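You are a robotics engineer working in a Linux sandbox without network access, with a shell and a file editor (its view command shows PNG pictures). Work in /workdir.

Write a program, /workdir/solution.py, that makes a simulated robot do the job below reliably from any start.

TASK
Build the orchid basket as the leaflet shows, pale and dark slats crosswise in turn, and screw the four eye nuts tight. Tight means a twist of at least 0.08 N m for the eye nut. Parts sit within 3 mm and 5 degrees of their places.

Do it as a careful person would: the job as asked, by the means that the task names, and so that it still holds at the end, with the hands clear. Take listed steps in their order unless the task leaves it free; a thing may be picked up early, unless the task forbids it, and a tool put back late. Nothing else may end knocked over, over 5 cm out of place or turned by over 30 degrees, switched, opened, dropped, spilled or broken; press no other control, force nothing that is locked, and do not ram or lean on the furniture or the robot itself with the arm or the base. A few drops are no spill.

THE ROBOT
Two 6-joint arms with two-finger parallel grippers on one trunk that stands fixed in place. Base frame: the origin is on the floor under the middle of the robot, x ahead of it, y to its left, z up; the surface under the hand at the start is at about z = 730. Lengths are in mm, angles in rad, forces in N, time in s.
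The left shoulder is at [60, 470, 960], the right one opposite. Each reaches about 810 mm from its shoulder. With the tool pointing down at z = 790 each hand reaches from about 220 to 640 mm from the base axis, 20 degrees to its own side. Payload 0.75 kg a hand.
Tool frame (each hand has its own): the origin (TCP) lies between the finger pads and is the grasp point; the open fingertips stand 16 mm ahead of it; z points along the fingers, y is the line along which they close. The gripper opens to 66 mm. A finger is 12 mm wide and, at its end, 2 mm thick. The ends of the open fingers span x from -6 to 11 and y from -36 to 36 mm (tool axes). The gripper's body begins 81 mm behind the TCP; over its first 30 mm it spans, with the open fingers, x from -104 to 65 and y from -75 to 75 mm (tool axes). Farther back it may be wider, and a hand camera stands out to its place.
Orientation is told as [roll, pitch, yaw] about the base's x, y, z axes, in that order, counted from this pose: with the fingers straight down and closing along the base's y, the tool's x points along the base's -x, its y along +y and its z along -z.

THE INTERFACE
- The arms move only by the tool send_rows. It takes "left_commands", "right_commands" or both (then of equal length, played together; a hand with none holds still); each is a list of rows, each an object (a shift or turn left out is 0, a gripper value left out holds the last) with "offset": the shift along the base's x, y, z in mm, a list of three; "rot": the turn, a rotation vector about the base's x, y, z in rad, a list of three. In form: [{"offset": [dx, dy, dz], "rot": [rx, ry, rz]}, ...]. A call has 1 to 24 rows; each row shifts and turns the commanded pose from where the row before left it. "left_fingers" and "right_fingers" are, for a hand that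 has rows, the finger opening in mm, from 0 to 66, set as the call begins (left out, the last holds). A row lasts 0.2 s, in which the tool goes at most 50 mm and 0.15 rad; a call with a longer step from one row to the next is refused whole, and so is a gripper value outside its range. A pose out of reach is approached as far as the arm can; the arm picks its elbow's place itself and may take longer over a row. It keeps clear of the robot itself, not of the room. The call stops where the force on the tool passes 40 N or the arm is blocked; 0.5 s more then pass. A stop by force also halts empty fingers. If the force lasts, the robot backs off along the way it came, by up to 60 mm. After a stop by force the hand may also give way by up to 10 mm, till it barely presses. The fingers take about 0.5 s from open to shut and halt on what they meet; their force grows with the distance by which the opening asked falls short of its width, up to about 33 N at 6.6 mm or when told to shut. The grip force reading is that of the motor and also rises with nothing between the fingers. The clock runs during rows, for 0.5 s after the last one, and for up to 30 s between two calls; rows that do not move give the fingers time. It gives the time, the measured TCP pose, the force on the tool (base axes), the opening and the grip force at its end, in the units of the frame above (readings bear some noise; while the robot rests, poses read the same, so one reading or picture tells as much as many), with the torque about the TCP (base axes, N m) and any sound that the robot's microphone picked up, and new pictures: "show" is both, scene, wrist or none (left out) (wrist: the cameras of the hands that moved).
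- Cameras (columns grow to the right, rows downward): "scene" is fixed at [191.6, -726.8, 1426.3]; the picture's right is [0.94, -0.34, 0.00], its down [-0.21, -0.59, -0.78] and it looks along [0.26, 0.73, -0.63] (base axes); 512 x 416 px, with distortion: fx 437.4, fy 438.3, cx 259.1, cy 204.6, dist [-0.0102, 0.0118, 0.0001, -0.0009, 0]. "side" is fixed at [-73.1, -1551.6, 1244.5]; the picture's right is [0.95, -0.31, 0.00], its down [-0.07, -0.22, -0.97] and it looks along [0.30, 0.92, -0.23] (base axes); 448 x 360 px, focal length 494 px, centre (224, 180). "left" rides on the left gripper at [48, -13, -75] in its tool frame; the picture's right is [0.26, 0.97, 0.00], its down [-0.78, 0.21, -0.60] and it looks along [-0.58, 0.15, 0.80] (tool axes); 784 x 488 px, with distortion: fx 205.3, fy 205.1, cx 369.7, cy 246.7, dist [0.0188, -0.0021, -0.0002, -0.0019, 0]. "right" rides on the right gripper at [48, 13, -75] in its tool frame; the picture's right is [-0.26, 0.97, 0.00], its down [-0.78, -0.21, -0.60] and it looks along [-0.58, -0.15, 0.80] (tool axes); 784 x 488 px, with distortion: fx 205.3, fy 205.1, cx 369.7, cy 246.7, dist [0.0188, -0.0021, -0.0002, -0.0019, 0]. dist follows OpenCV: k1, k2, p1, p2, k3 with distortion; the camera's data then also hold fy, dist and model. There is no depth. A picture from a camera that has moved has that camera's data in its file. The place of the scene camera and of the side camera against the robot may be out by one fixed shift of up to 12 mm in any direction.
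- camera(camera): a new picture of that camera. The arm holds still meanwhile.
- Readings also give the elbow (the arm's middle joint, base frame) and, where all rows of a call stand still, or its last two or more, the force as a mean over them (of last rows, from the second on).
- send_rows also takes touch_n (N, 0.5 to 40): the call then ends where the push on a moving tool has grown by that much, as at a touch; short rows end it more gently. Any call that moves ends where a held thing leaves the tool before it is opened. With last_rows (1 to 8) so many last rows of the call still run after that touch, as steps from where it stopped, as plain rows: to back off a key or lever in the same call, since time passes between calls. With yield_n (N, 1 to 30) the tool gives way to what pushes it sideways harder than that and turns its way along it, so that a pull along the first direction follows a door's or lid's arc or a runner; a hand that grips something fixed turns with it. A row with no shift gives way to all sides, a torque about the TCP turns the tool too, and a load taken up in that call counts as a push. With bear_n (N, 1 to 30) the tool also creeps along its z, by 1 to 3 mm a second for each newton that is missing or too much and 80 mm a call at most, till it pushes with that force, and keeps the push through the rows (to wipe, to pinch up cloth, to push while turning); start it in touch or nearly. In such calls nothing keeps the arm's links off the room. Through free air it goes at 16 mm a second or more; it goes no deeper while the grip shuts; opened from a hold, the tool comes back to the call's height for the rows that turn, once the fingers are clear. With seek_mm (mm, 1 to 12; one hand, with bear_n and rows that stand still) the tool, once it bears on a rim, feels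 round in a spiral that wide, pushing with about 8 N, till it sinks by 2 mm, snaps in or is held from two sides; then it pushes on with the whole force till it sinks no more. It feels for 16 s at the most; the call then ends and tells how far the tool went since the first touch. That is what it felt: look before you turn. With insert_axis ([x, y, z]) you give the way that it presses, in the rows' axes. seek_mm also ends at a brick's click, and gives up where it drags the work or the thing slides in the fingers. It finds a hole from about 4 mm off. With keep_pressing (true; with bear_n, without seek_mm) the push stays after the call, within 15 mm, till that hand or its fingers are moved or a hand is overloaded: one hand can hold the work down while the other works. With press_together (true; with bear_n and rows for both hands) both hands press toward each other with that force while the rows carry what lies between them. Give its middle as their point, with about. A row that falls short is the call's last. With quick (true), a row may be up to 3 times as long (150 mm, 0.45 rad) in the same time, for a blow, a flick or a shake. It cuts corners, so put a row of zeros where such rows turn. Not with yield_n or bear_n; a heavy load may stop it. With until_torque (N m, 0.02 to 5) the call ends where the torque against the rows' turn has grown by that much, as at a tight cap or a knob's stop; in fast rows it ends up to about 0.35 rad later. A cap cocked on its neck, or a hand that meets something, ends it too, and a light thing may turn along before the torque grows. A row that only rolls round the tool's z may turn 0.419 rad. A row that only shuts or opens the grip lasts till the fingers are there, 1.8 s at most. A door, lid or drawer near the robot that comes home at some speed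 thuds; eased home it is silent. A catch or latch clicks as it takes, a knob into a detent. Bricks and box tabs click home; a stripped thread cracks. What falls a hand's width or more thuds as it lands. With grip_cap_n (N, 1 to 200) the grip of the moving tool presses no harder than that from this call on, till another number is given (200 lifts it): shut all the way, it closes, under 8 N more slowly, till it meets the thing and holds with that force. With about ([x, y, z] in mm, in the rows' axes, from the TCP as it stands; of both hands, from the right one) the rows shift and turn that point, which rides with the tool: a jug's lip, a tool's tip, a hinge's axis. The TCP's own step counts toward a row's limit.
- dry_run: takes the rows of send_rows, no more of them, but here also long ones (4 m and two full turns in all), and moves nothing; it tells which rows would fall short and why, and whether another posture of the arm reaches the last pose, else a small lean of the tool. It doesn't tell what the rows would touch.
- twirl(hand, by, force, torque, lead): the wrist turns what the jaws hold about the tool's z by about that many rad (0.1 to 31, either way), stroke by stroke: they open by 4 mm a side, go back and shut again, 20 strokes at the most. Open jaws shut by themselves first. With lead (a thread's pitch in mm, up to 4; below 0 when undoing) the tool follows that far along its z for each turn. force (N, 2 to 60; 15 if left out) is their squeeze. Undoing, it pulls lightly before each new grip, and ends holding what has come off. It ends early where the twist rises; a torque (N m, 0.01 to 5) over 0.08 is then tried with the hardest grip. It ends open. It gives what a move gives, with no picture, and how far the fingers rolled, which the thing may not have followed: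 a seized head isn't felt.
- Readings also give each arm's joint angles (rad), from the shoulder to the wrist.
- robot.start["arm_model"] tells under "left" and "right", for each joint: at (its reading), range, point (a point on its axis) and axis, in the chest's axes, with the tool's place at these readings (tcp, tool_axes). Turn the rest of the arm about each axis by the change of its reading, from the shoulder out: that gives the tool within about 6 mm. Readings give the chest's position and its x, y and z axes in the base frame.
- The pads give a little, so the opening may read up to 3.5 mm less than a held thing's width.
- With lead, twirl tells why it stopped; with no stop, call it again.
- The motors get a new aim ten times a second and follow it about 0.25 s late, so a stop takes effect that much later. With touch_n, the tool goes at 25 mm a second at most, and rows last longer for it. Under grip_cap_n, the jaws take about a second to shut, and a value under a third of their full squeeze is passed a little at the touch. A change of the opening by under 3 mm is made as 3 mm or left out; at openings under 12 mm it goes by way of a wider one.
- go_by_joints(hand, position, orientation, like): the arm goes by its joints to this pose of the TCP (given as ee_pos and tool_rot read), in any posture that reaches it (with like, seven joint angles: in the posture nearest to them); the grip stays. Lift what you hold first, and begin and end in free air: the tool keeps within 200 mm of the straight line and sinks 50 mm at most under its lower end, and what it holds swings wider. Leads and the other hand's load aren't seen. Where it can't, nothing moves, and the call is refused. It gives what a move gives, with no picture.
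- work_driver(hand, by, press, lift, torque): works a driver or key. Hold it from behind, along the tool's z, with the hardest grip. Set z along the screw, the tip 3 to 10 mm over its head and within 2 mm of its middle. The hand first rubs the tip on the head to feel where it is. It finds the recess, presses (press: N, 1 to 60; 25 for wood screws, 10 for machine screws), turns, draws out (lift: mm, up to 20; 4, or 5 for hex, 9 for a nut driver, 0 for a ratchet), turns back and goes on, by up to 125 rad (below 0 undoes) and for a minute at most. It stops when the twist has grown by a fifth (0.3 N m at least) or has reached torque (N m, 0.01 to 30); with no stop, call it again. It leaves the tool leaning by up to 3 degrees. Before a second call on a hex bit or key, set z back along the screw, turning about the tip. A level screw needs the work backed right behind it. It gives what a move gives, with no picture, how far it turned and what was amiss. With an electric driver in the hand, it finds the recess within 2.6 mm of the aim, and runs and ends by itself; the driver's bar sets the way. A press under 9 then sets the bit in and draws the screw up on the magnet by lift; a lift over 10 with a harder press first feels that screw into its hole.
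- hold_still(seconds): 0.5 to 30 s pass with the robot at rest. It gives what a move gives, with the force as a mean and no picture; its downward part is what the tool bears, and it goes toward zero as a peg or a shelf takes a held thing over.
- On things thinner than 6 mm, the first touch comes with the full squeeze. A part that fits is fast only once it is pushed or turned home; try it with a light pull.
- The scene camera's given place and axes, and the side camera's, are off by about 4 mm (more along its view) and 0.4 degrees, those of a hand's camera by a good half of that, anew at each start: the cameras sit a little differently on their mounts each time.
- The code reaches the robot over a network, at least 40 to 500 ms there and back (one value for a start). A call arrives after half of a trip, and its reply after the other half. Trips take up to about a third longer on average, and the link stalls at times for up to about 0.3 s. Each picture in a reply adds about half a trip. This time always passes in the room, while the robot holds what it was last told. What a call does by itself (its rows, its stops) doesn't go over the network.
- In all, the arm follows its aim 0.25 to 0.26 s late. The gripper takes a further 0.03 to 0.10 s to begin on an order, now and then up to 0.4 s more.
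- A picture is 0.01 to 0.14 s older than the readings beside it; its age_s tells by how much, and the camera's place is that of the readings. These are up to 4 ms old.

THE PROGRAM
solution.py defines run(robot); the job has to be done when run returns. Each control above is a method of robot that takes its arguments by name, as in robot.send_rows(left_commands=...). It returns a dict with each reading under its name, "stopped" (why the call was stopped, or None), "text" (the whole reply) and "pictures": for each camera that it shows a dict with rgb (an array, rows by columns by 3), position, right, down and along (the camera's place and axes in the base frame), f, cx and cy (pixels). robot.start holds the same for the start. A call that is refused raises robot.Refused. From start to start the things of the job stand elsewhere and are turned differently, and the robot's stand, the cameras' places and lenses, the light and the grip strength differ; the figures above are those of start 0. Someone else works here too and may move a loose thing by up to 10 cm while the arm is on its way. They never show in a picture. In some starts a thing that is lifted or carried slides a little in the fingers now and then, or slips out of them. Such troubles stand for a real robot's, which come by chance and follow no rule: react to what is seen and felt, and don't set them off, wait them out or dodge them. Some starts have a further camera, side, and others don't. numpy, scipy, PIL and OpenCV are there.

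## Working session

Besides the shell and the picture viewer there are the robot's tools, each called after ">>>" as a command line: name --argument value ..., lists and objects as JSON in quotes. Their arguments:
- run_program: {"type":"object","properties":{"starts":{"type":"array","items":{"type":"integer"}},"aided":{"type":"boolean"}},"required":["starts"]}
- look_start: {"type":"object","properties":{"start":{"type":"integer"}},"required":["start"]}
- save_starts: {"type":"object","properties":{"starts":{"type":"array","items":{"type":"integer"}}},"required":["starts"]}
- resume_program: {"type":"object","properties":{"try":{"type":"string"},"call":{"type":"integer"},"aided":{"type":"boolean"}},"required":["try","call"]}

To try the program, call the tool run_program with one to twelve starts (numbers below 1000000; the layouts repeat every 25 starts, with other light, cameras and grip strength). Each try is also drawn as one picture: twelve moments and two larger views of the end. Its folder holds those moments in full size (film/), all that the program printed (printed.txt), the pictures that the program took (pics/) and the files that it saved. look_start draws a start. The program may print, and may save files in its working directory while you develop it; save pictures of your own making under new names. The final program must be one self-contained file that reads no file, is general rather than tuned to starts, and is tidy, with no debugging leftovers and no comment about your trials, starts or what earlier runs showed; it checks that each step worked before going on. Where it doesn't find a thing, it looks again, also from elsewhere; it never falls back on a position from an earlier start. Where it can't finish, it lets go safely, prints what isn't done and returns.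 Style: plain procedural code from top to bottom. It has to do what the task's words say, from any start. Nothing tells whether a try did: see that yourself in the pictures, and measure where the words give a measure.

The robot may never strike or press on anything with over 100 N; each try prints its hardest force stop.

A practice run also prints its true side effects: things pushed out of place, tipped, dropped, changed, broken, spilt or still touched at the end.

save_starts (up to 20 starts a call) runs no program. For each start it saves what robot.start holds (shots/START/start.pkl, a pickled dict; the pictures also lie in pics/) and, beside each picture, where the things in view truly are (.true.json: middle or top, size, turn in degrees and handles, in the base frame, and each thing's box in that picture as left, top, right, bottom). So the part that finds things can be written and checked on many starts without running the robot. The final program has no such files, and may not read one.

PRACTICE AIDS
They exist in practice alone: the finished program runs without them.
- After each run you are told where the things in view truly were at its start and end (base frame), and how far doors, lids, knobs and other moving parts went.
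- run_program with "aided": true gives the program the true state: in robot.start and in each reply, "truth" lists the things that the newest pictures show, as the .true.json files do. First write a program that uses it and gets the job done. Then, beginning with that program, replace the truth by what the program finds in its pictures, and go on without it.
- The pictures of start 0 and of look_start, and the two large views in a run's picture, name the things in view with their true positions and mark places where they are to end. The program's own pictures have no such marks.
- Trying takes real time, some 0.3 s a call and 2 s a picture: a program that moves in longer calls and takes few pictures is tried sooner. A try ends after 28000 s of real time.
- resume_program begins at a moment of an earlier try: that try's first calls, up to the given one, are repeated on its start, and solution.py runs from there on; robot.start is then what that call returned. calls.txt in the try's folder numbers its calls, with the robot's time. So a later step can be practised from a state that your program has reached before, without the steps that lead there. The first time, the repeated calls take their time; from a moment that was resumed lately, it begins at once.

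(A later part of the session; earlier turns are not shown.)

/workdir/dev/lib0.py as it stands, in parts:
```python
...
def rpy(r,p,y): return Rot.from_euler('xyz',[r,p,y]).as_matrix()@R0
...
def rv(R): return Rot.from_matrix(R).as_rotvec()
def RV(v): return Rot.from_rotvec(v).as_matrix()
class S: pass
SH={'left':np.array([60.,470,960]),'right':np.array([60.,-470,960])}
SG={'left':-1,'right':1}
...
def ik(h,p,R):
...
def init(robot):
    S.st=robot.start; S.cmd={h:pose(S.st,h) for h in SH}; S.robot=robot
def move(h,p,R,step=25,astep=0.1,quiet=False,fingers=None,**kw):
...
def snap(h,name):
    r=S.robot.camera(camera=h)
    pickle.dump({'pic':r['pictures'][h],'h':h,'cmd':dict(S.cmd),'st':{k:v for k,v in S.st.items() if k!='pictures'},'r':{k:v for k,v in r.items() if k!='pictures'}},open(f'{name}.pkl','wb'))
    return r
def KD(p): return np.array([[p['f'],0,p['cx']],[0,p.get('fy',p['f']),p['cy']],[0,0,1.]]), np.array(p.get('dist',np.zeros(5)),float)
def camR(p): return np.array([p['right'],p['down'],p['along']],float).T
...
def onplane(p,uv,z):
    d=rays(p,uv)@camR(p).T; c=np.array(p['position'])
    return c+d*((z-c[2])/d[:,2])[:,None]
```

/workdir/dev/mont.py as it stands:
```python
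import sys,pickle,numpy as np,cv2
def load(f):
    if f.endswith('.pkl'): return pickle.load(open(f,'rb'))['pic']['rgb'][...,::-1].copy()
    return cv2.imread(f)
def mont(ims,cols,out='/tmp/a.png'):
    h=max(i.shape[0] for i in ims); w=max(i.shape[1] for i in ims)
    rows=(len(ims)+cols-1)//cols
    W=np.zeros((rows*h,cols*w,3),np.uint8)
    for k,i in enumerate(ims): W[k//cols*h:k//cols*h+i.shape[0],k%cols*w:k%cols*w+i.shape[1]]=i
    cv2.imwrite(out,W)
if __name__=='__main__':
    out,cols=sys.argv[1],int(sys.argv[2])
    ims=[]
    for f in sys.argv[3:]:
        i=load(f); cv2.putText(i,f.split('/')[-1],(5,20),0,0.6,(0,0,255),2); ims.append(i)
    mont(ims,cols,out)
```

View /tmp/a.png

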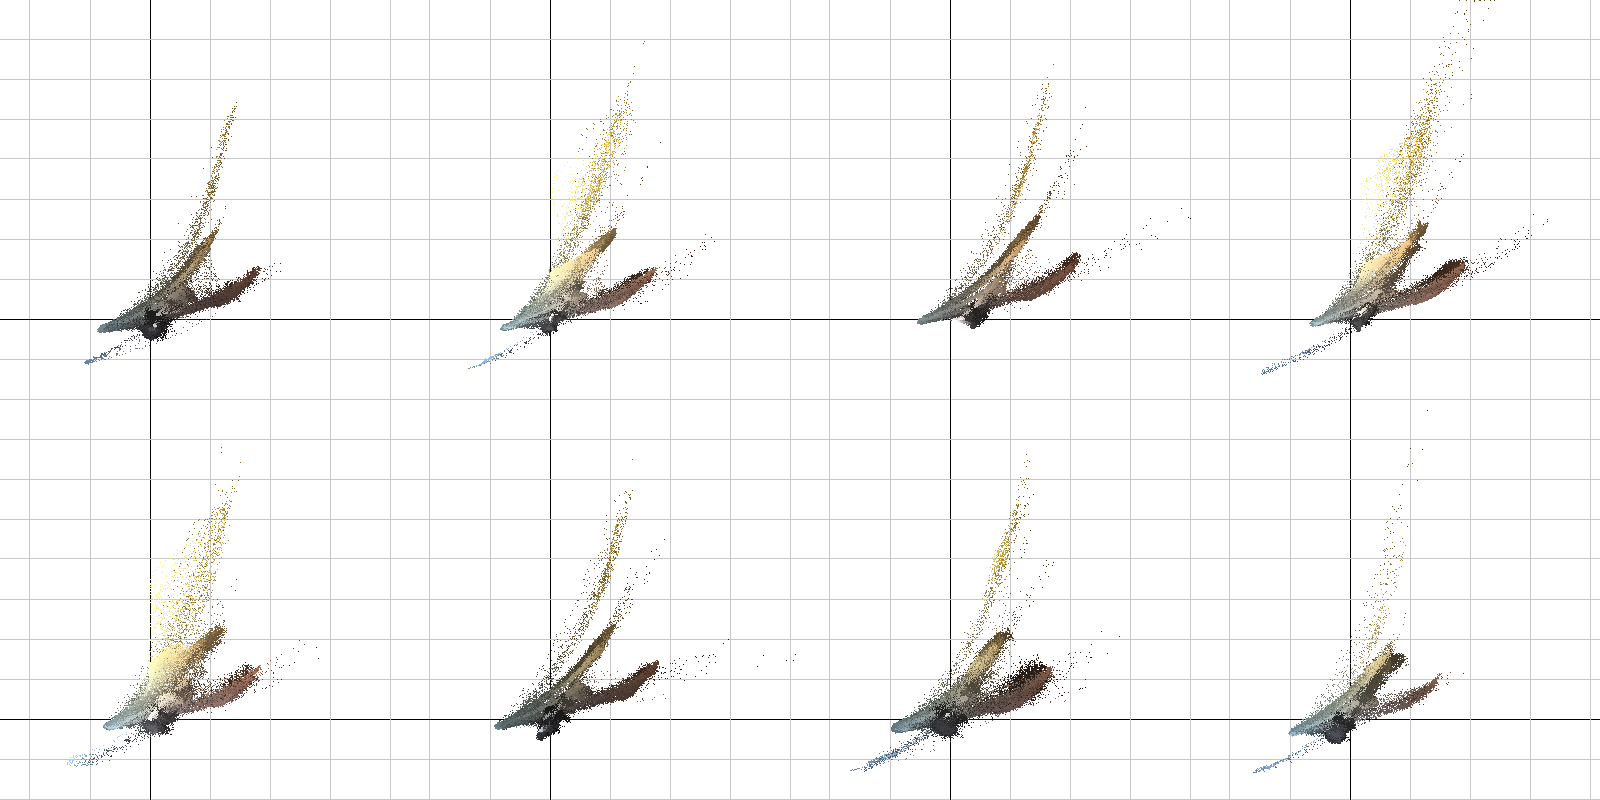

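```bash
cd /workdir; cat > dev/vis0.py <<'E'
exec(open('/workdir/dev/lib0.py').read())
import json,glob
from scipy import ndimage as ndi
from scipy.optimize import least_squares
np.set_printoptions(precision=2,suppress=True,linewidth=200)
def TT(R,p):
    T=np.eye(4); T[:3,:3]=R; T[:3,3]=p; return T
def inv(T): return TT(T[:3,:3].T,-T[:3,:3].T@T[:3,3])
def ap(T,X): return X@T[:3,:3].T+T[:3,3]
def flat(x,y,z,yaw): return TT(RV([0,0,yaw]),[x,y,z])
def proj(v,X):
    z=np.maximum(X[...,2],1e-3); x=X[...,0]/z; y=X[...,1]/z
    k1,k2,p1,p2,k3=v['D']; r=np.minimum(x*x+y*y,7); g=1+r*(k1+r*(k2+r*k3)); K=v['K']
    return np.stack([K[0,0]*(x*g+2*p1*x*y+p2*(r+2*x*x))+K[0,2],K[1,1]*(y*g+p1*(r+2*y*y)+2*p2*x*y)+K[1,2]],-1)
def view(p):
    K,D=KD(p); im=cv2.GaussianBlur(p['rgb'].astype(np.float32),(0,0),0.6)
    U,_,Vt=np.linalg.svd(camR(p))
    L=np.log(im+4); a=L[...,0]-L[...,1]; b=L[...,1]-L[...,2]
    fm=((im.max(2)<110)&(np.abs(a)<0.085)&(b<0.06)).astype(np.uint8)
    fm=cv2.morphologyEx(fm,cv2.MORPH_OPEN,np.ones((5,5),np.uint8))
    n,lab=cv2.connectedComponents(fm); keep=np.unique(lab[-8]); fm=np.isin(lab,keep[keep>0]).astype(np.uint8)
    fm=cv2.dilate(fm,np.ones((13,13),np.uint8))
    return dict(K=K,D=D,im=im,rgb=p['rgb'],T=TT(U@Vt,p['position']),a=a,b=b,fm=fm,pic=p)
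def samp(img,uv):
    uv=uv.astype(np.float32); sh=uv.shape[:-1]; u=uv.reshape(len(uv),-1,2)
    return cv2.remap(img,u[...,0],u[...,1],cv2.INTER_LINEAR,borderMode=cv2.BORDER_REPLICATE).reshape(sh+img.shape[2:])
def hits(c,X,T,half):
    Ti=inv(T); o=ap(Ti,c); d=ap(Ti,X)-o; d=np.where(np.abs(d)<1e-9,1e-9,d)
    t1=(-half-o)/d; t2=(half-o)/d
    lo=np.minimum(t1,t2).max(1); hi=np.maximum(t1,t2).min(1)
    return (lo<hi)&(lo>0)&(lo<1-1.5/np.linalg.norm(d,axis=1))
def boxedges(T,half,c,step=5):
    o=ap(inv(T),c); out=[]
    for ax in range(3):
        i,j=(ax+1)%3,(ax+2)%3
        for si in(-1,1):
            for sj in(-1,1):
                vi=si*o[i]>half[i]; vj=sj*o[j]>half[j]
                if not(vi or vj): continue
                n=max(2,int((2*half[ax]-5)/step)+1)
                P=np.zeros((n,3)); P[:,ax]=np.linspace(-half[ax]+2.5,half[ax]-2.5,n); P[:,i]=si*half[i]; P[:,j]=sj*half[j]
                t=np.zeros(3); t[ax]=1
                inw=np.zeros(3)
                face=2 if (i==2 and vi) or (j==2 and vj) else (i if vi else j)
                other=i+j-face; inw[other]=-(si if other==i else sj)*2*half[other]
                if vi and vj and ax==2: continue
                kind=1 if vi and vj else (0 if face==2 else 2)
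                out.append((P,np.tile(t,(n,1)),np.tile(inw,(n,1)),np.full(n,kind)))
    return [np.concatenate(x) for x in zip(*out)]
def holeedges(r=3.0):
    a=np.arange(12)*np.pi/6; u=np.c_[np.cos(a),np.sin(a),0*a]
    P=np.r_[u*r+[72,0,7],u*r+[-72,0,7]]; t=np.tile(np.c_[-u[:,1],u[:,0],0*a],(2,1))
    return [P,t,np.tile(u*5,(2,1)),np.full(24,3)]
HS=np.array([90,8,7.])
def measure(v,Tc,X,t,inw,kind,pale,R):
    Ti=inv(Tc); Xc=ap(Ti,X); p=proj(v,Xc)
    tt=proj(v,ap(Ti,X+0.3*t))-p; tt/=np.linalg.norm(tt,axis=1)[:,None]+1e-9
    n=np.c_[-tt[:,1],tt[:,0]]; w=((proj(v,ap(Ti,X+inw))-p)*n).sum(1); n*=-np.sign(w)[:,None]; w=np.abs(w)
    s=np.arange(-R-2,R+2.01,0.5)
    pr=sum(samp(v['im'],p[:,None]+s[None,:,None]*n[:,None]+k*tt[:,None]*(kind!=3)[:,None,None]) for k in(-1.5,0,1.5))/3
    warm=pr[...,0]-0.75*pr[...,2]
    ch=np.where(((kind==3)|(kind==1)|((kind==0)&pale))[:,None],pr[...,0],warm)
    g=ch[:,:-4]-ch[:,4:]; s=s[2:-2]
    k=np.clip((g*np.exp(-0.5*(s/(R*0.8))**2)).argmax(1),0,len(s)-1)
    ii=np.arange(len(p)); 
    for _ in range(3):
        k=np.clip(k,1,len(s)-2); k=k+(g[ii,k+1]>g[ii,k])*1-(g[ii,k-1]>g[ii,k])*1
    k=np.clip(k,1,len(s)-2)
    g0,g1,g2=g[ii,k-1],g[ii,k],g[ii,k+1]
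    d=s[k]+0.5*0.5*(g0-g2)/np.minimum(g0-2*g1+g2,-1e-6)
    H,W=v['fm'].shape
    ok=(g1>=g0)&(g1>=g2)&(g1>6)&(Xc[:,2]>10)&(p[:,0]>6)&(p[:,0]<W-7)&(p[:,1]>6)&(p[:,1]<H-7)&(samp(v['fm'],p[:,None])[:,0]==0)&(w>2.5)
    return p+n*d[:,None],n,ok,d
def fitcam(v,slats,Tc,sched=(10,8,5,3,2,2),dbg=None,blocks=()):
    for R in sched:
        c=Tc[:3,3]; A=[]
        for T,pale in slats:
            P,t,inw,kind=[np.concatenate(x) for x in zip(boxedges(T,HS,c),holeedges())]
            A.append((ap(T,P),t@T[:3,:3].T,inw@T[:3,:3].T,kind,np.full(len(P),pale)))
        X,t,inw,kind,pale=[np.concatenate(x) for x in zip(*A)]
        q,n,ok,d=measure(v,Tc,X,t,inw,kind,pale,R)
        for T,_ in slats: ok&=~hits(c,X,T,HS)
        ok&=np.linalg.norm(X-c,axis=1)<420
        use=ok&((kind!=3)|(R<4))&((kind!=2)|(R>4))
        def res(x):
            T2=TT(RV(x[3:]/200)@Tc[:3,:3],Tc[:3,3]+x[:3])
            return ((proj(v,ap(inv(T2),X[use]))-q[use])*n[use]).sum(1)
        r=least_squares(res,np.zeros(6),loss='cauchy',f_scale=max(0.4,R/4)); x=r.x
        Tc=TT(RV(x[3:]/200)@Tc[:3,:3],Tc[:3,3]+x[:3])
    if dbg is not None: dbg.update(q=q,ok=ok,d=d,kind=kind,pale=pale,X=X,res=r.fun,n=n)
    return Tc
def truth(s):
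    th={}
    for f in glob.glob(f'/workdir/shots/{s}/pics/*.true.json'):
        for t in json.load(open(f))['things']: th[(t['name'],tuple(t['centre']))]=t
    return list(th.values())
def tslats(th): return [(flat(*t['centre'],np.radians(t['yaw'])),'pale' in t['name']) for t in th if 'slat' in t['name']]
def coarse(v,slats,Tc):
    a,b=v['a'],v['b']
    pale=((b>0.22)&(b>a)).astype(np.float32); dark=((a>0.15)&(a>b)).astype(np.float32)
    X=np.concatenate([ap(T,np.c_[np.linspace(-88,88,12),np.zeros(12),np.full(12,7)]) for T,_ in slats]); pl=np.repeat([p for _,p in slats],12)
    for sg in(8,5,3):
        M=np.dstack([cv2.GaussianBlur(m,(0,0),sg) for m in(dark,pale)]); 
        rng=np.random.default_rng(0); best=(-1,Tc)
        for it in range(600):
            x=rng.normal(size=6)*sg*(1 if it<300 else .4)*(it>0); B=Tc if it<300 else best[1]
            T2=TT(RV(x[3:]/200)@B[:3,:3],B[:3,3]+x[:3]*.5)
            p=proj(v,ap(inv(T2),X)); ins=(p[:,0]>0)&(p[:,0]<783)&(p[:,1]>0)
            sc=(samp(M,p[:,None])[np.arange(len(p)),0,pl*1]*ins).sum()
            if sc>best[0]: best=(sc,T2)
        Tc=best[1]
    return Tc
E
cat > /tmp/t.py <<'E'
exec(open('dev/vis0.py').read())
import sys; sys.path.insert(0,'dev')
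from mont import mont
sl=[s for s in tslats(truth(0))]
ims=[];out={}
for n in 'base0 base1 base2 base3 nut0 nut1 nut2 slat0 slat1 slat2 slat3 slat4'.split():
    d=pickle.load(open(f'runs/004_start0/{n}.pkl','rb')); v=view(d['pic']); dbg={}
    T=coarse(v,sl,v['T']); T=fitcam(v,sl,T,dbg=dbg); out[n]=T
    ok=dbg['ok']
    print(n,'dp',T[:3,3]-v['T'][:3,3],'drot',np.degrees(rv(T[:3,:3]@v['T'][:3,:3].T)),'n',ok.sum(),'mad',np.median(np.abs(dbg['res'])).round(2),'bias',[[np.median(dbg['d'][ok&(dbg['kind']==k)&(dbg['pale']==p)]).round(2).item() for k in range(4)] for p in(0,1)])
    im=cv2.resize(v['rgb'][...,::-1].copy(),None,fx=2,fy=2)
    for p,k in zip(proj(v,ap(inv(T),dbg['X'][ok])),dbg['kind'][ok]): cv2.circle(im,tuple(int(x) for x in (p*2+.5)),1,[(0,0,255),(0,255,0),(255,0,0),(255,255,255)][k],-1)
    ims.append(im[:620])
mont([ims[i] for i in(1,8)],1)
pickle.dump(out,open('/tmp/cams004.pkl','wb'))
E
python3 /tmp/t.py 2>&1 | grep -v -i warn
```

```text
base0 dp [-1.36  0.19 -0.58] drot [ 0.64 -0.95 -0.76] n 712 mad 0.25 bias [[0.03, -0.06, -2.19, 0.41], [0.15, 0.29, -0.81, 0.2]]
base1 dp [-2.27 -1.33 -0.79] drot [ 0.67 -1.11 -0.73] n 682 mad 0.27 bias [[0.05, 0.0, -2.19, 0.37], [0.22, 0.24, -0.88, 0.14]]
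base2 dp [-2.07 -0.54 -3.48] drot [ 1.08 -1.13 -0.91] n 962 mad 0.16 bias [[-0.22, -0.06, -1.58, 0.08], [0.13, 0.08, -1.07, 0.15]]
base3 dp [-0.43  0.14 -2.25] drot [ 1.01 -1.08 -0.9 ] n 590 mad 0.22 bias [[-0.34, -0.34, -2.22, 0.18], [0.1, 0.21, -1.29, 0.26]]
nut0 dp [-1.73 -0.51 -2.94] drot [ 1.34 -0.51 -1.28] n 588 mad 0.21 bias [[-0.15, -0.17, -2.46, 0.06], [0.23, 0.21, -0.56, 0.2]]
nut1 dp [-2.32 -0.62 -3.5 ] drot [ 1.01 -0.5  -1.59] n 514 mad 0.19 bias [[-0.13, -0.05, -1.97, 0.17], [0.18, 0.17, -0.78, 0.18]]
nut2 dp [-2.28 -0.97 -3.3 ] drot [ 0.9  -0.4  -1.68] n 520 mad 0.18 bias [[-0.34, -0.05, -1.7, 0.1], [0.18, 0.17, -0.79, 0.09]]
slat0 dp [-2.89 -1.92 -3.46] drot [ 1.46 -0.51 -1.16] n 618 mad 0.19 bias [[-0.22, -0.03, -1.84, 0.05], [0.18, 0.19, -0.76, 0.28]]
slat1 dp [-2.72 -2.05 -3.28] drot [ 1.3  -0.44 -1.37] n 574 mad 0.18 bias [[-0.3, -0.09, -2.02, -0.22], [0.12, 0.23, -0.7, 0.12]]
slat2 dp [-2.77 -1.76 -3.62] drot [ 1.3  -0.45 -1.35] n 515 mad 0.2 bias [[-0.32, -0.11, -1.79, -0.38], [0.11, 0.22, -0.81, 0.12]]
slat3 dp [-2.78 -1.81 -3.67] drot [ 1.3  -0.43 -1.38] n 478 mad 0.17 bias [[-0.3, -0.14, -1.49, -0.38], [0.06, 0.11, -0.81, 0.1]]
slat4 dp [-2.4  -1.89 -3.49] drot [ 1.29 -0.42 -1.39] n 483 mad 0.17 bias [[-0.25, -0.11, -1.51, -0.27], [0.09, 0.1, -0.85, 0.12]]
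```

View /tmp/a.png

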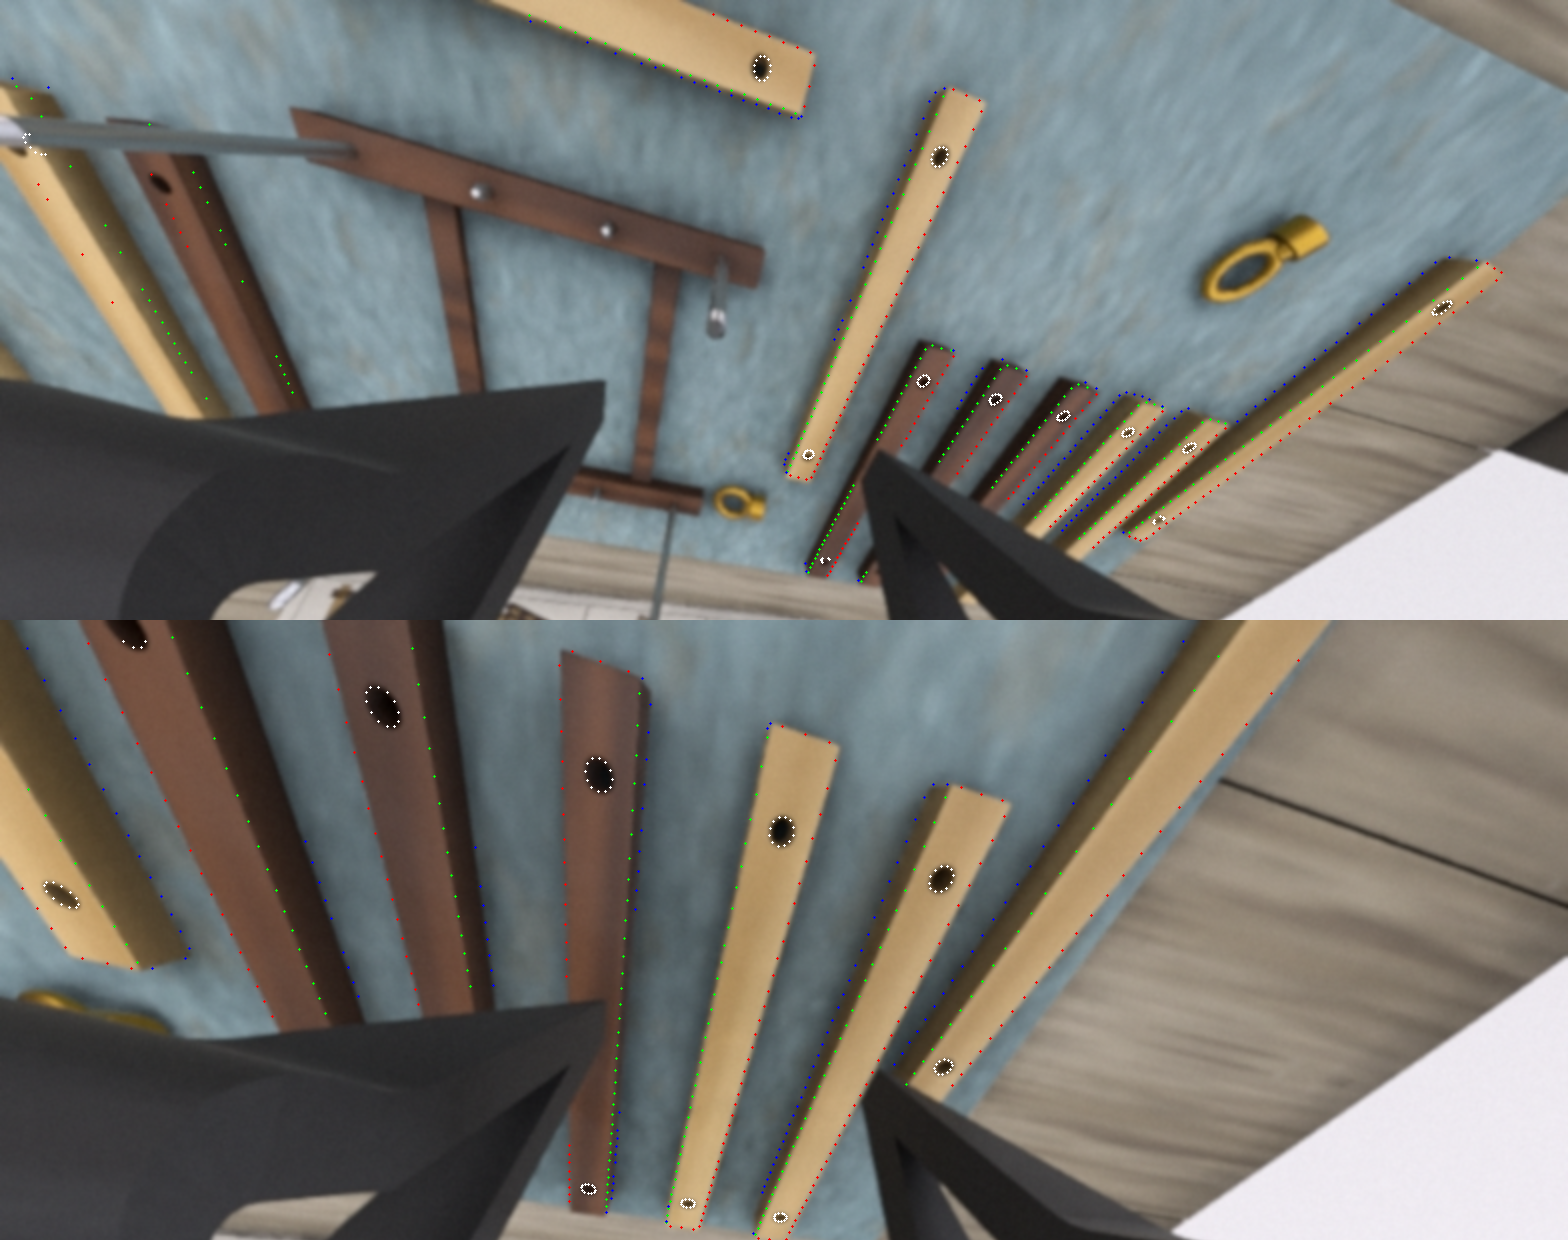

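```bash
cd /workdir; cat > /tmp/t.py <<'E'
exec(open('dev/vis0.py').read())
import sys; sys.path.insert(0,'dev')
from mont import mont
sl=[s for s in tslats(truth(0))]
C=pickle.load(open('/tmp/cams004.pkl','rb'))
ims=[]
for n in 'base0 base1 base2 base3'.split():
    d=pickle.load(open(f'runs/004_start0/{n}.pkl','rb')); v=view(d['pic']); dbg={}
    print(d['pic']['age_s'],d['pic']['dist'])
    T=C[n]
    im=cv2.resize(v['rgb'][...,::-1].copy(),None,fx=1.25,fy=1.25)
    for Ts,pl in sl:
        P=np.array([[90,8,7],[90,-8,7],[-90,-8,7],[-90,8,7],[90,8,7.]]); P=np.concatenate([np.linspace(P[i],P[i+1],30) for i in range(4)])
        Xc=ap(inv(T),ap(Ts,P)); p=proj(v,Xc); p=p[(Xc[:,2]>10)]
        if len(p): cv2.polylines(im,[((p+.5)*1.25*16-8).astype(np.int32)],False,(0,0,255),1,cv2.LINE_AA,4)
    ims.append(im[:400])
mont(ims,2)
E
python3 /tmp/t.py 2>&1 | grep -v -i warn
```

```text
0.092 [ 0.02 -0.   -0.   -0.    0.  ]
0.097 [ 0.02 -0.   -0.   -0.    0.  ]
0.101 [ 0.02 -0.   -0.   -0.    0.  ]
0.104 [ 0.02 -0.   -0.   -0.    0.  ]
```

View /tmp/a.png

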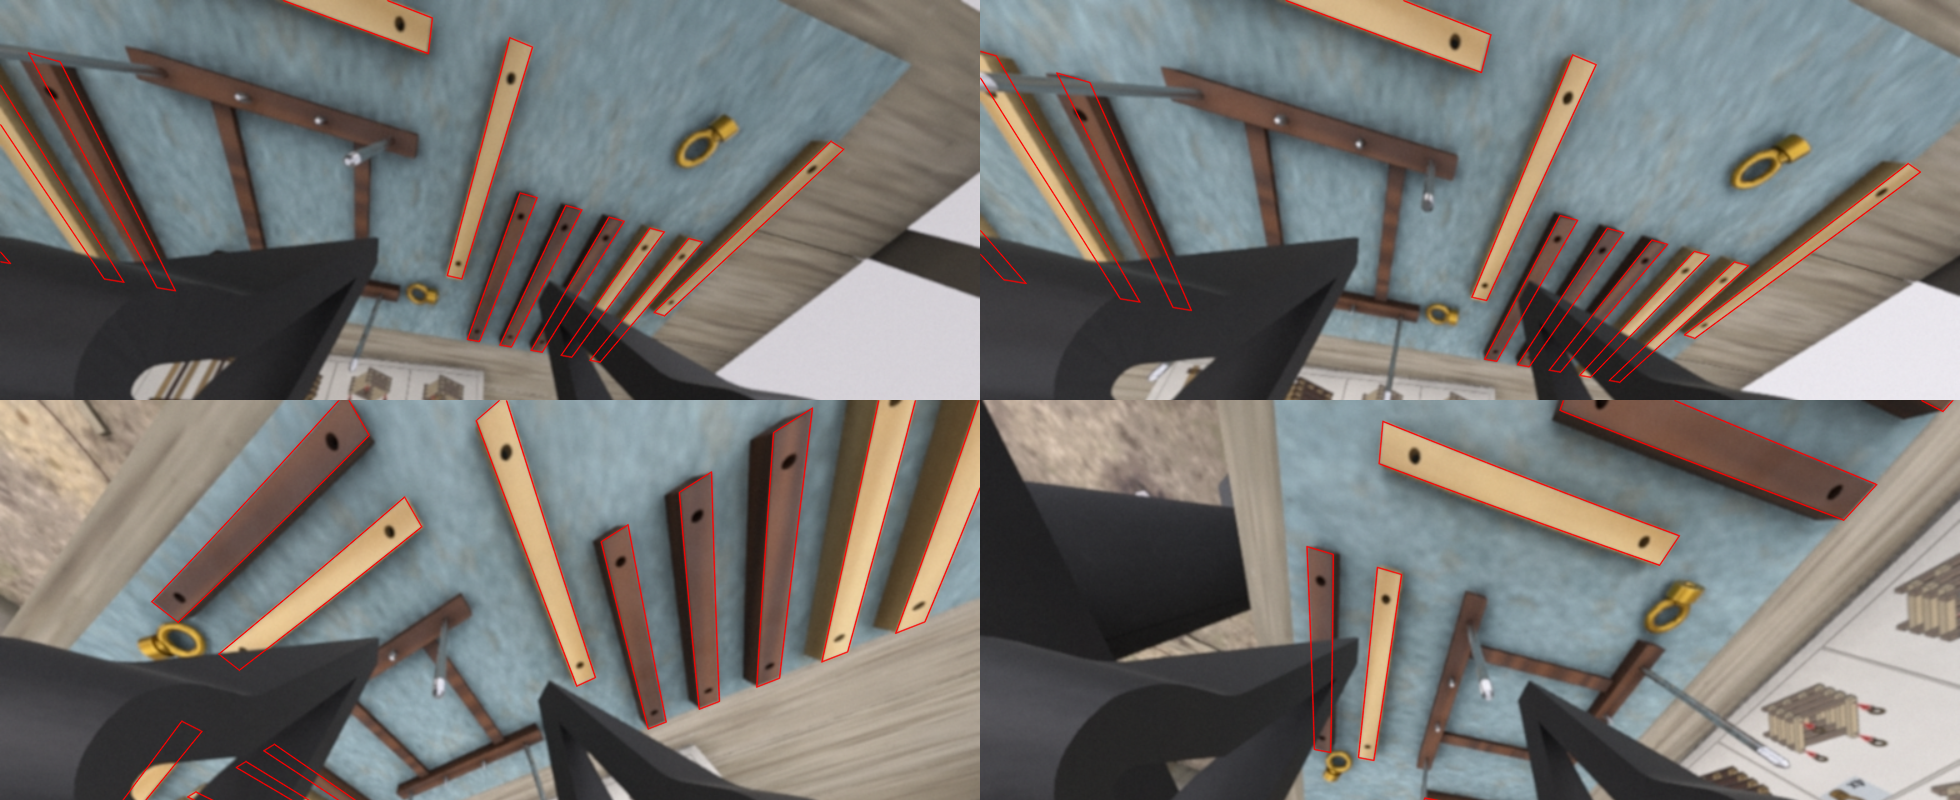

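```bash
cd /workdir; cat > /tmp/t.py <<'E'
exec(open('dev/vis0.py').read())
sl=[s for s in tslats(truth(0))]
C=pickle.load(open('/tmp/cams004.pkl','rb'))
for n in 'base0 base1 base2 base3'.split():
    d=pickle.load(open(f'runs/004_start0/{n}.pkl','rb')); v=view(d['pic']); dbg={}
    T=TT(RV(np.radians([1.3,-1,-1]))@v['T'][:3,:3],v['T'][:3,3]+[-2,-2,-3])
    T=fitcam(v,sl,T,sched=(10,10,8,8,6,5,4,3,2,2),dbg=dbg); ok=dbg['ok']; C[n]=T
    print(n,'dp',T[:3,3]-v['T'][:3,3],'drot',np.degrees(rv(T[:3,:3]@v['T'][:3,:3].T)),'n',ok.sum(),'mad',np.median(np.abs(dbg['res'])).round(2))
pickle.dump(C,open('/tmp/cams004.pkl','wb'))
# rectified views of the base
import sys; sys.path.insert(0,'dev')
from mont import mont
ims=[]
for n in 'base0 base1 base2 base3'.split():
    d=pickle.load(open(f'runs/004_start0/{n}.pkl','rb')); v=view(d['pic'])
    g=np.arange(-100,100,0.4); x,y=np.meshgrid(490-g,30-g,indexing='ij')
    im=samp(v['rgb'],proj(v,ap(inv(C[n]),np.dstack([x,y,0*x+753]))))[...,::-1].copy()
    for a in(-72,72):
        for b in(-72,-24,24,72): cv2.circle(im,(int((100+b)/.4),int((100+a)/.4)),6,(0,0,255),1)
        cv2.rectangle(im,(25,int((92+a)/.4)),(475,int((108+a)/.4)),(0,255,0),1)
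    ims.append(im)
mont(ims,4)
E
python3 /tmp/t.py 2>&1 | grep -v -i warn
```

```text
base0 dp [-2.82 -1.73 -4.15] drot [ 1.27 -1.22 -0.78] n 792 mad 0.19
base1 dp [-3.28 -2.01 -4.25] drot [ 1.16 -1.29 -0.78] n 781 mad 0.19
base2 dp [-2.07 -0.54 -3.47] drot [ 1.08 -1.13 -0.91] n 963 mad 0.16
base3 dp [-0.43  0.13 -2.25] drot [ 1.01 -1.08 -0.9 ] n 590 mad 0.22
```

View /tmp/a.png

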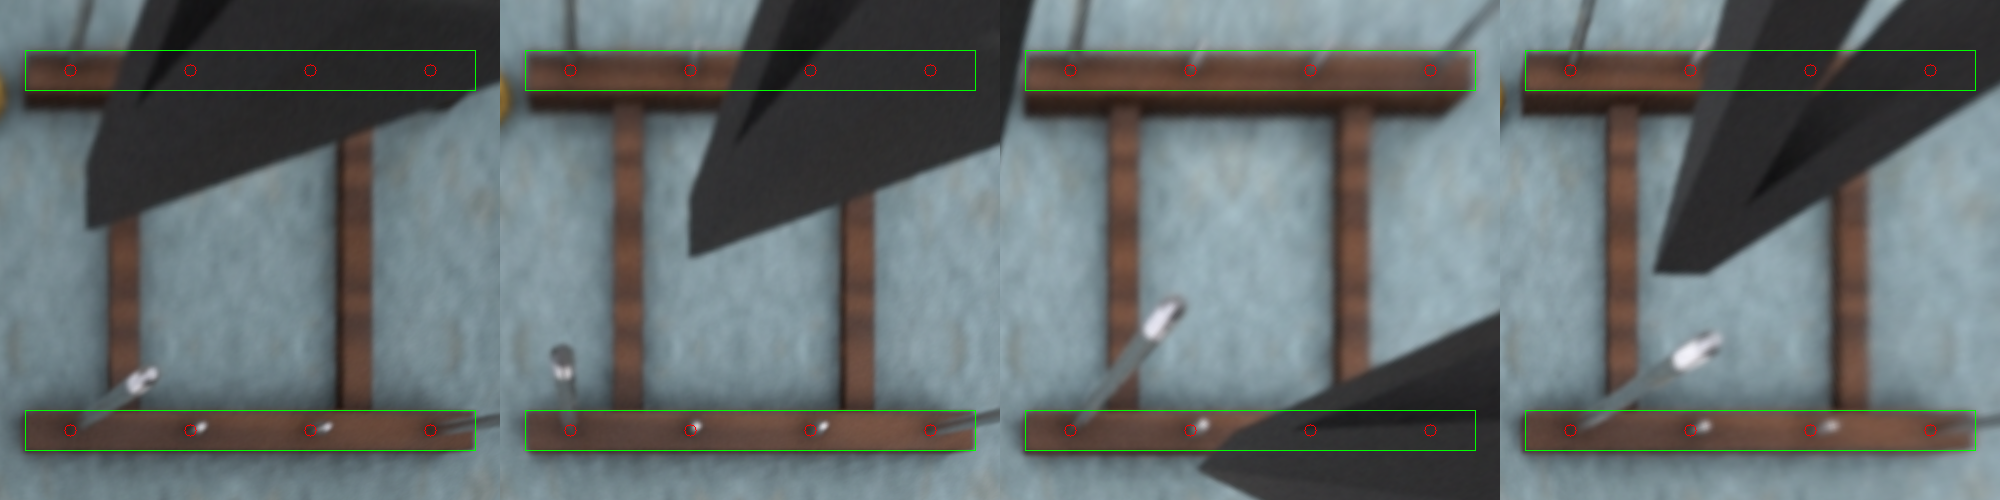

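```bash
cd /workdir; cat dev/lib0.py > solution.py; cat >> solution.py <<'E'
def run(robot):
    init(robot)
    rng=np.random.default_rng(1)
    move('right',[300,-330,980],rpy(0,0,0))
    move('left',[380,330,980],rpy(0,0,0))
    h='left'
    for p in ([440,200,900],[440,200,820],[440,200,900],[400,260,900]):
        move(h,p,rpy(0,0,0))
        for i in range(6):
            S.st=robot.send_rows(left_commands=[{'offset':[0,0,0]}]); print('   ',np.round((np.array(S.st[h+'_joint angles'])-ik(h,*S.cmd[h]))*1000).astype(int),S.st['time_s'],S.st[h+'_ee_pos'],S.st[h+'_force'])
        S.st=robot.hold_still(seconds=10); print(' 10',np.round((np.array(S.st[h+'_joint angles'])-ik(h,*S.cmd[h]))*1000).astype(int),S.st['time_s'],S.st[h+'_ee_pos'],S.st[h+'_force'])
    for h in SH:
        s=-SG[h]
        for i in range(26):
            while 1:
                p=np.array([rng.uniform(360,540),30+s*rng.uniform(90,400),rng.uniform(800,950)])
                if abs(p[1]-30)<215: p[2]=max(p[2],910)
                R=rpy(rng.normal()*.12,rng.normal()*.12,rng.uniform(-1.7,1.7))
                q=ik(h,p,R)
                if q is not None and q[1]<1.05 and q[3]>0.8 and abs(q[6])<2.8 and (p[0]<480 or abs(q[6]-q[0])<1.0): break
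            p0,Rc=S.cmd[h]
            if p0[2]<905 and abs(p[1]-30)<230: move(h,[p0[0],p0[1],910],Rc,quiet=True)
            if p[2]<905 and abs(p0[1]-30)<230: move(h,[p[0],p[1],910],R,quiet=True)
            move(h,p,R,quiet=True); S.st=robot.hold_still(seconds=1); snap(h,f'{h}{i:02d}')
        move(h,[S.cmd[h][0][0],S.cmd[h][0][1],930],rpy(0,0,0))
        move(h,[300,330*s,980],rpy(0,0,0))
E
```

```text
(no output)
```

>>> run_program --starts '[2,27]'

```text
start 2: the program ran to its end; ended at 357 s after 222 calls; force stops 0; side effects: none; picture: runs/005_start2/film.png
truly, at the start (base frame, mm): basket base middle [490.0, 30.0, 798.0], turned -90.0 degrees; pale slat middle [520.0, 175.0, 746.0], turned 0.0 degrees; pale slat middle [520.0, -203.0, 746.0], turned 0.0 degrees; pale slat middle [520.0, 351.0, 746.0], turned 0.0 degrees; pale slat middle [357.0, 30.0, 746.0], turned -90.0 degrees; dark slat middle [520.0, -115.0, 746.0], turned 0.0 degrees; dark slat middle [520.0, 307.0, 746.0], turned 0.0 degrees; pale slat middle [520.0, -159.0, 746.0], turned 0.0 degrees; pale slat middle [520.0, 395.0, 746.0], turned 0.0 degrees; dark slat middle [313.0, 30.0, 746.0], turned -90.0 degrees; dark slat middle [520.0, 263.0, 746.0], turned 0.0 degrees; pale slat middle [520.0, -291.0, 746.0], turned 0.0 degrees; pale slat middle [520.0, 439.0, 746.0], turned 0.0 degrees; dark slat middle [520.0, 219.0, 746.0], turned 0.0 degrees; dark slat middle [520.0, -379.0, 746.0], turned 0.0 degrees; pale slat middle [520.0, -247.0, 746.0], turned 0.0 degrees
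truly, at the end (base frame, mm): basket base middle [490.0, 30.0, 798.0], turned -90.0 degrees; pale slat middle [520.0, 175.0, 746.0], turned 0.0 degrees; pale slat middle [520.0, -203.0, 746.0], turned 0.0 degrees; pale slat middle [520.0, 351.0, 746.0], turned 0.0 degrees; pale slat middle [357.0, 30.0, 746.0], turned -90.0 degrees; dark slat middle [520.0, -115.0, 746.0], turned 0.0 degrees; dark slat middle [520.0, 307.0, 746.0], turned 0.0 degrees; pale slat middle [520.0, -159.0, 746.0], turned 0.0 degrees; pale slat middle [520.0, 395.0, 746.0], turned 0.0 degrees; dark slat middle [313.0, 30.0, 746.0], turned -90.0 degrees; dark slat middle [520.0, 263.0, 746.0], turned 0.0 degrees; pale slat middle [520.0, -291.0, 746.0], turned 0.0 degrees; pale slat middle [520.0, 439.0, 746.0], turned 0.0 degrees; dark slat middle [520.0, 219.0, 746.0], turned 0.0 degrees; dark slat middle [520.0, -379.0, 746.0], turned 0.0 degrees; pale slat middle [520.0, -247.0, 746.0], turned 0.0 degrees
 -4 -15   0  19   3 -10 -11] 38.1 [437.4, 202.7, 822.3] [-1.8, 1.3, 2.6]
move [440. 200. 900.] dq [ -2  25   0  22   3 -11  -9] t=39.5 left pos=[434.6, 204.5, 882.3] rot=[0.019, 0.032, -0.005] F=[0.7, 0.2, -5.8] T=[-0.16, -0.2, -0.03] w=65.9 ff=0.0 q=[0.616, 0.476, 0.0, 1.496, 0.003, 1.206, 0.609] stop=None
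    [-2 25  0 20  3 -7 -9] 40.2 [434.6, 204.6, 883.0] [0.5, -0.8, -6.6]
    [-2 24  0 20  3 -7 -9] 41.0 [434.8, 204.4, 883.4] [0.7, -0.4, -6.6]
    [-2 24  0 20  3 -7 -9] 41.8 [434.8, 204.3, 884.1] [0.9, -0.5, -6.8]
    [-2 24  0 18  3 -7 -9] 42.6 [435.0, 204.2, 884.4] [1.8, -1.3, -5.4]
    [-2 24  0 18  3 -7 -9] 43.4 [435.6, 204.0, 884.8] [-0.7, 0.7, -6.4]
    [-2 22  0 17  3 -7 -9] 44.2 [435.7, 203.9, 885.1] [-0.3, 0.8, -5.5]
 10 [-2 18  0 11  3 -6 -9] 54.8 [437.0, 202.8, 888.7] [2.5, -1.6, -3.7]
move [400. 260. 900.] dq [ 4 27  0 -8  3  7 -1] t=55.9 left pos=[398.3, 259.0, 892.1] rot=[0.012, 0.023, -0.004] F=[10.8, -7.4, -2.4] T=[0.16, 0.17, -0.03] w=65.9 ff=0.1 q=[0.557, 0.276, 0.0, 1.784, 0.003, 1.108, 0.552] stop=None
    [ 4 23  0 -3  3  6 -1] 56.7 [397.3, 259.7, 891.9] [11.4, -7.1, -2.0]
    [ 4 23  0 -3  3  6 -1] 57.5 [397.3, 259.8, 891.9] [10.4, -7.2, -2.1]
    [ 4 23  0 -3  3  6 -1] 58.3 [397.2, 259.9, 892.0] [8.9, -6.4, -1.3]
    [ 2 22  0 -1  3  6 -1] 59.1 [397.1, 260.0, 892.0] [9.3, -6.3, -2.0]
    [ 2 22  0 -1  3  6 -1] 59.9 [397.1, 260.1, 892.1] [9.8, -6.0, -3.1]
    [ 2 22  0 -1  3  4 -1] 60.6 [397.0, 260.2, 892.2] [8.8, -5.0, -2.1]
 10 [ 2 16  0  2  3  4 -1] 71.2 [397.1, 260.6, 893.5] [6.2, -3.8, -3.0]
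move [397.7 400.6 930. ] dq [-4 31  0 -3 10  0  3] t=202.0 left pos=[396.9, 400.2, 920.0] rot=[-0.003, 0.03, 0.012] F=[0.7, -0.3, -7.0] T=[-0.11, -0.22, 0.06] w=65.9 ff=0.1 q=[0.199, 0.075, 0.0, 1.962, 0.01, 1.133, 0.206] stop=None
move [300. 330. 980.] dq [ -6  23   0 -10   3  -7 -13] t=203.8 left pos=[304.1, 329.0, 976.5] rot=[0.0, 0.007, -0.004] F=[9.1, -5.1, 0.5] T=[-0.19, -0.2, -0.04] w=65.9 ff=0.2 q=[0.522, -0.206, 0.0, 2.08, 0.003, 1.274, 0.515] stop=None
move [405.  -91.1 930. ] dq [  1   8   0  22   9 -17  -8] t=354.1 right pos=[401.6, -92.4, 919.8] rot=[-0.005, 0.016, 0.006] F=[-4.8, -5.4, -4.1] T=[0.15, -0.26, 0.02] w=65.9 ff=0.1 q=[0.833, 0.595, 0.0, 1.162, 0.009, 1.398, 0.824] stop=None
move [ 300. -330.  980.] dq [ 13  13   0 -17   9   9  11] t=356.9 right pos=[299.9, -324.4, 981.2] rot=[0.005, 0.007, -0.003] F=[7.3, 5.5, -0.1] T=[0.05, -0.25, -0.03] w=65.9 ff=0.0 q=[0.541, -0.216, 0.0, 2.073, 0.009, 1.29, 0.539] stop=None

start 27: the program ran to its end; ended at 368 s after 222 calls; force stops 0; side effects: none; picture: runs/005_start27/film.png
truly, at the start (base frame, mm): basket base middle [490.0, 30.0, 798.0], turned -90.0 degrees; pale slat middle [520.0, 175.0, 746.0], turned 0.0 degrees; pale slat middle [520.0, -203.0, 746.0], turned 0.0 degrees; pale slat middle [520.0, 351.0, 746.0], turned 0.0 degrees; pale slat middle [357.0, 30.0, 746.0], turned -90.0 degrees; dark slat middle [520.0, -115.0, 746.0], turned 0.0 degrees; dark slat middle [520.0, 307.0, 746.0], turned 0.0 degrees; pale slat middle [520.0, -159.0, 746.0], turned 0.0 degrees; pale slat middle [520.0, 395.0, 746.0], turned 0.0 degrees; dark slat middle [313.0, 30.0, 746.0], turned -90.0 degrees; dark slat middle [520.0, 263.0, 746.0], turned 0.0 degrees; pale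 slat middle [520.0, -291.0, 746.0], turned 0.0 degrees; pale slat middle [520.0, 439.0, 746.0], turned 0.0 degrees; dark slat middle [520.0, 219.0, 746.0], turned 0.0 degrees; dark slat middle [520.0, -379.0, 746.0], turned 0.0 degrees; pale slat middle [520.0, -247.0, 746.0], turned 0.0 degrees
truly, at the end (base frame, mm): basket base middle [490.0, 30.0, 798.0], turned -90.0 degrees; pale slat middle [520.0, 175.0, 746.0], turned 0.0 degrees; pale slat middle [520.0, -203.0, 746.0], turned 0.0 degrees; pale slat middle [520.0, 351.0, 746.0], turned 0.0 degrees; pale slat middle [357.0, 30.0, 746.0], turned -90.0 degrees; dark slat middle [520.0, -115.0, 746.0], turned 0.0 degrees; dark slat middle [520.0, 307.0, 746.0], turned 0.0 degrees; pale slat middle [520.0, -159.0, 746.0], turned 0.0 degrees; pale slat middle [520.0, 395.0, 746.0], turned 0.0 degrees; dark slat middle [313.0, 30.0, 746.0], turned -90.0 degrees; dark slat middle [520.0, 263.0, 746.0], turned 0.0 degrees; pale slat middle [520.0, -291.0, 746.0], turned 0.0 degrees; pale slat middle [520.0, 439.0, 746.0], turned 0.0 degrees; dark slat middle [520.0, 219.0, 746.0], turned 0.0 degrees; dark slat middle [520.0, -379.0, 746.0], turned 0.0 degrees; pale slat middle [461.0, -250.0, 746.0], turned 0.0 degrees
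39.1 [437.0, 201.3, 822.2] [-1.5, 1.4, 3.4]
move [440. 200. 900.] dq [  2  25   0  29   0 -21   0] t=40.6 left pos=[433.9, 203.4, 880.0] rot=[0.019, 0.026, -0.002] F=[-0.8, -0.7, -6.6] T=[-0.11, -0.19, -0.01] w=66.1 ff=0.1 q=[0.62, 0.476, 0.0, 1.503, 0.0, 1.196, 0.618] stop=None
    [  2  25   0  29   0 -20   0] 41.4 [433.8, 203.5, 880.6] [0.3, -0.4, -5.9]
    [  2  25   0  27   0 -20   0] 42.2 [434.1, 203.5, 881.0] [1.1, 0.2, -5.8]
    [  2  24   0  27   0 -20   0] 43.1 [434.4, 203.4, 881.4] [0.2, -1.8, -5.3]
    [  2  24   0  27   0 -20   0] 44.1 [434.6, 203.3, 881.8] [1.7, -1.6, -5.6]
    [  2  24   0  25   0 -20   0] 44.9 [434.7, 203.1, 882.1] [1.6, -2.3, -5.1]
    [  2  24   0  25   0 -20   0] 45.7 [434.8, 203.0, 882.4] [3.3, -2.2, -5.1]
 10 [  0  18   0  22   0 -18   0] 56.4 [435.8, 202.8, 885.9] [3.7, -3.6, -3.0]
move [400. 260. 900.] dq [ 6 25  0  2  0 -5  6] t=57.6 left pos=[397.3, 259.1, 890.0] rot=[0.012, 0.017, 0.0] F=[10.1, -7.1, -2.4] T=[0.14, 0.18, -0.01] w=66.1 ff=0.1 q=[0.559, 0.274, 0.0, 1.794, 0.0, 1.096, 0.559] stop=None
    [ 4 22  0  7  0 -7  4] 58.4 [396.4, 260.4, 890.2] [10.3, -7.9, -2.7]
    [ 4 20  0  7  0 -7  4] 59.3 [396.4, 260.6, 890.2] [10.2, -6.9, -2.0]
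    [ 4 20  0  7  0 -7  4] 60.1 [396.3, 260.7, 890.3] [9.7, -6.7, -2.0]
    [ 4 20  0  9  0 -7  4] 60.9 [396.2, 260.8, 890.3] [8.9, -6.3, -2.7]
    [ 4 20  0  9  0 -7  4] 61.8 [396.2, 260.8, 890.4] [9.0, -5.8, -2.5]
    [ 4 18  0  9  0 -7  4] 62.6 [396.1, 260.9, 890.5] [7.3, -5.1, -3.0]
 10 [ 2 15  0 13  0 -8  4] 73.2 [396.1, 261.2, 891.5] [5.0, -2.8, -2.5]
move [397.7 400.6 930. ] dq [ 1 24  0  4  5 -2  1] t=208.2 left pos=[395.7, 399.8, 921.0] rot=[0.0, 0.025, 0.004] F=[1.0, 0.1, -6.2] T=[-0.07, -0.28, 0.05] w=66.1 ff=0.1 q=[0.204, 0.068, 0.0, 1.969, 0.005, 1.131, 0.204] stop=None
move [300. 330. 980.] dq [ -4  23   0 -17   3  -2  -8] t=210.0 left pos=[304.8, 327.9, 978.4] rot=[0.0, 0.005, -0.002] F=[8.9, -5.0, 0.2] T=[-0.2, -0.19, -0.02] w=66.1 ff=0.1 q=[0.524, -0.206, 0.0, 2.073, 0.003, 1.279, 0.52] stop=None
move [405.  -91.1 930. ] dq [ -3  -1   0  36  12 -19  -5] t=365.1 right pos=[400.7, -94.3, 919.8] rot=[-0.003, 0.019, 0.0] F=[-5.0, -5.3, -3.6] T=[0.1, -0.22, 0.0] w=66.1 ff=0.0 q=[0.829, 0.586, 0.0, 1.176, 0.012, 1.396, 0.827] stop=None
move [ 300. -330.  980.] dq [-3  7  0 -3 19  4 -4] t=367.9 right pos=[298.3, -327.8, 979.1] rot=[0.012, 0.014, -0.004] F=[7.9, 6.1, 0.1] T=[0.06, -0.25, 0.03] w=66.1 ff=0.1 q=[0.525, -0.222, 0.0, 2.087, 0.019, 1.285, 0.524] stop=None
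```

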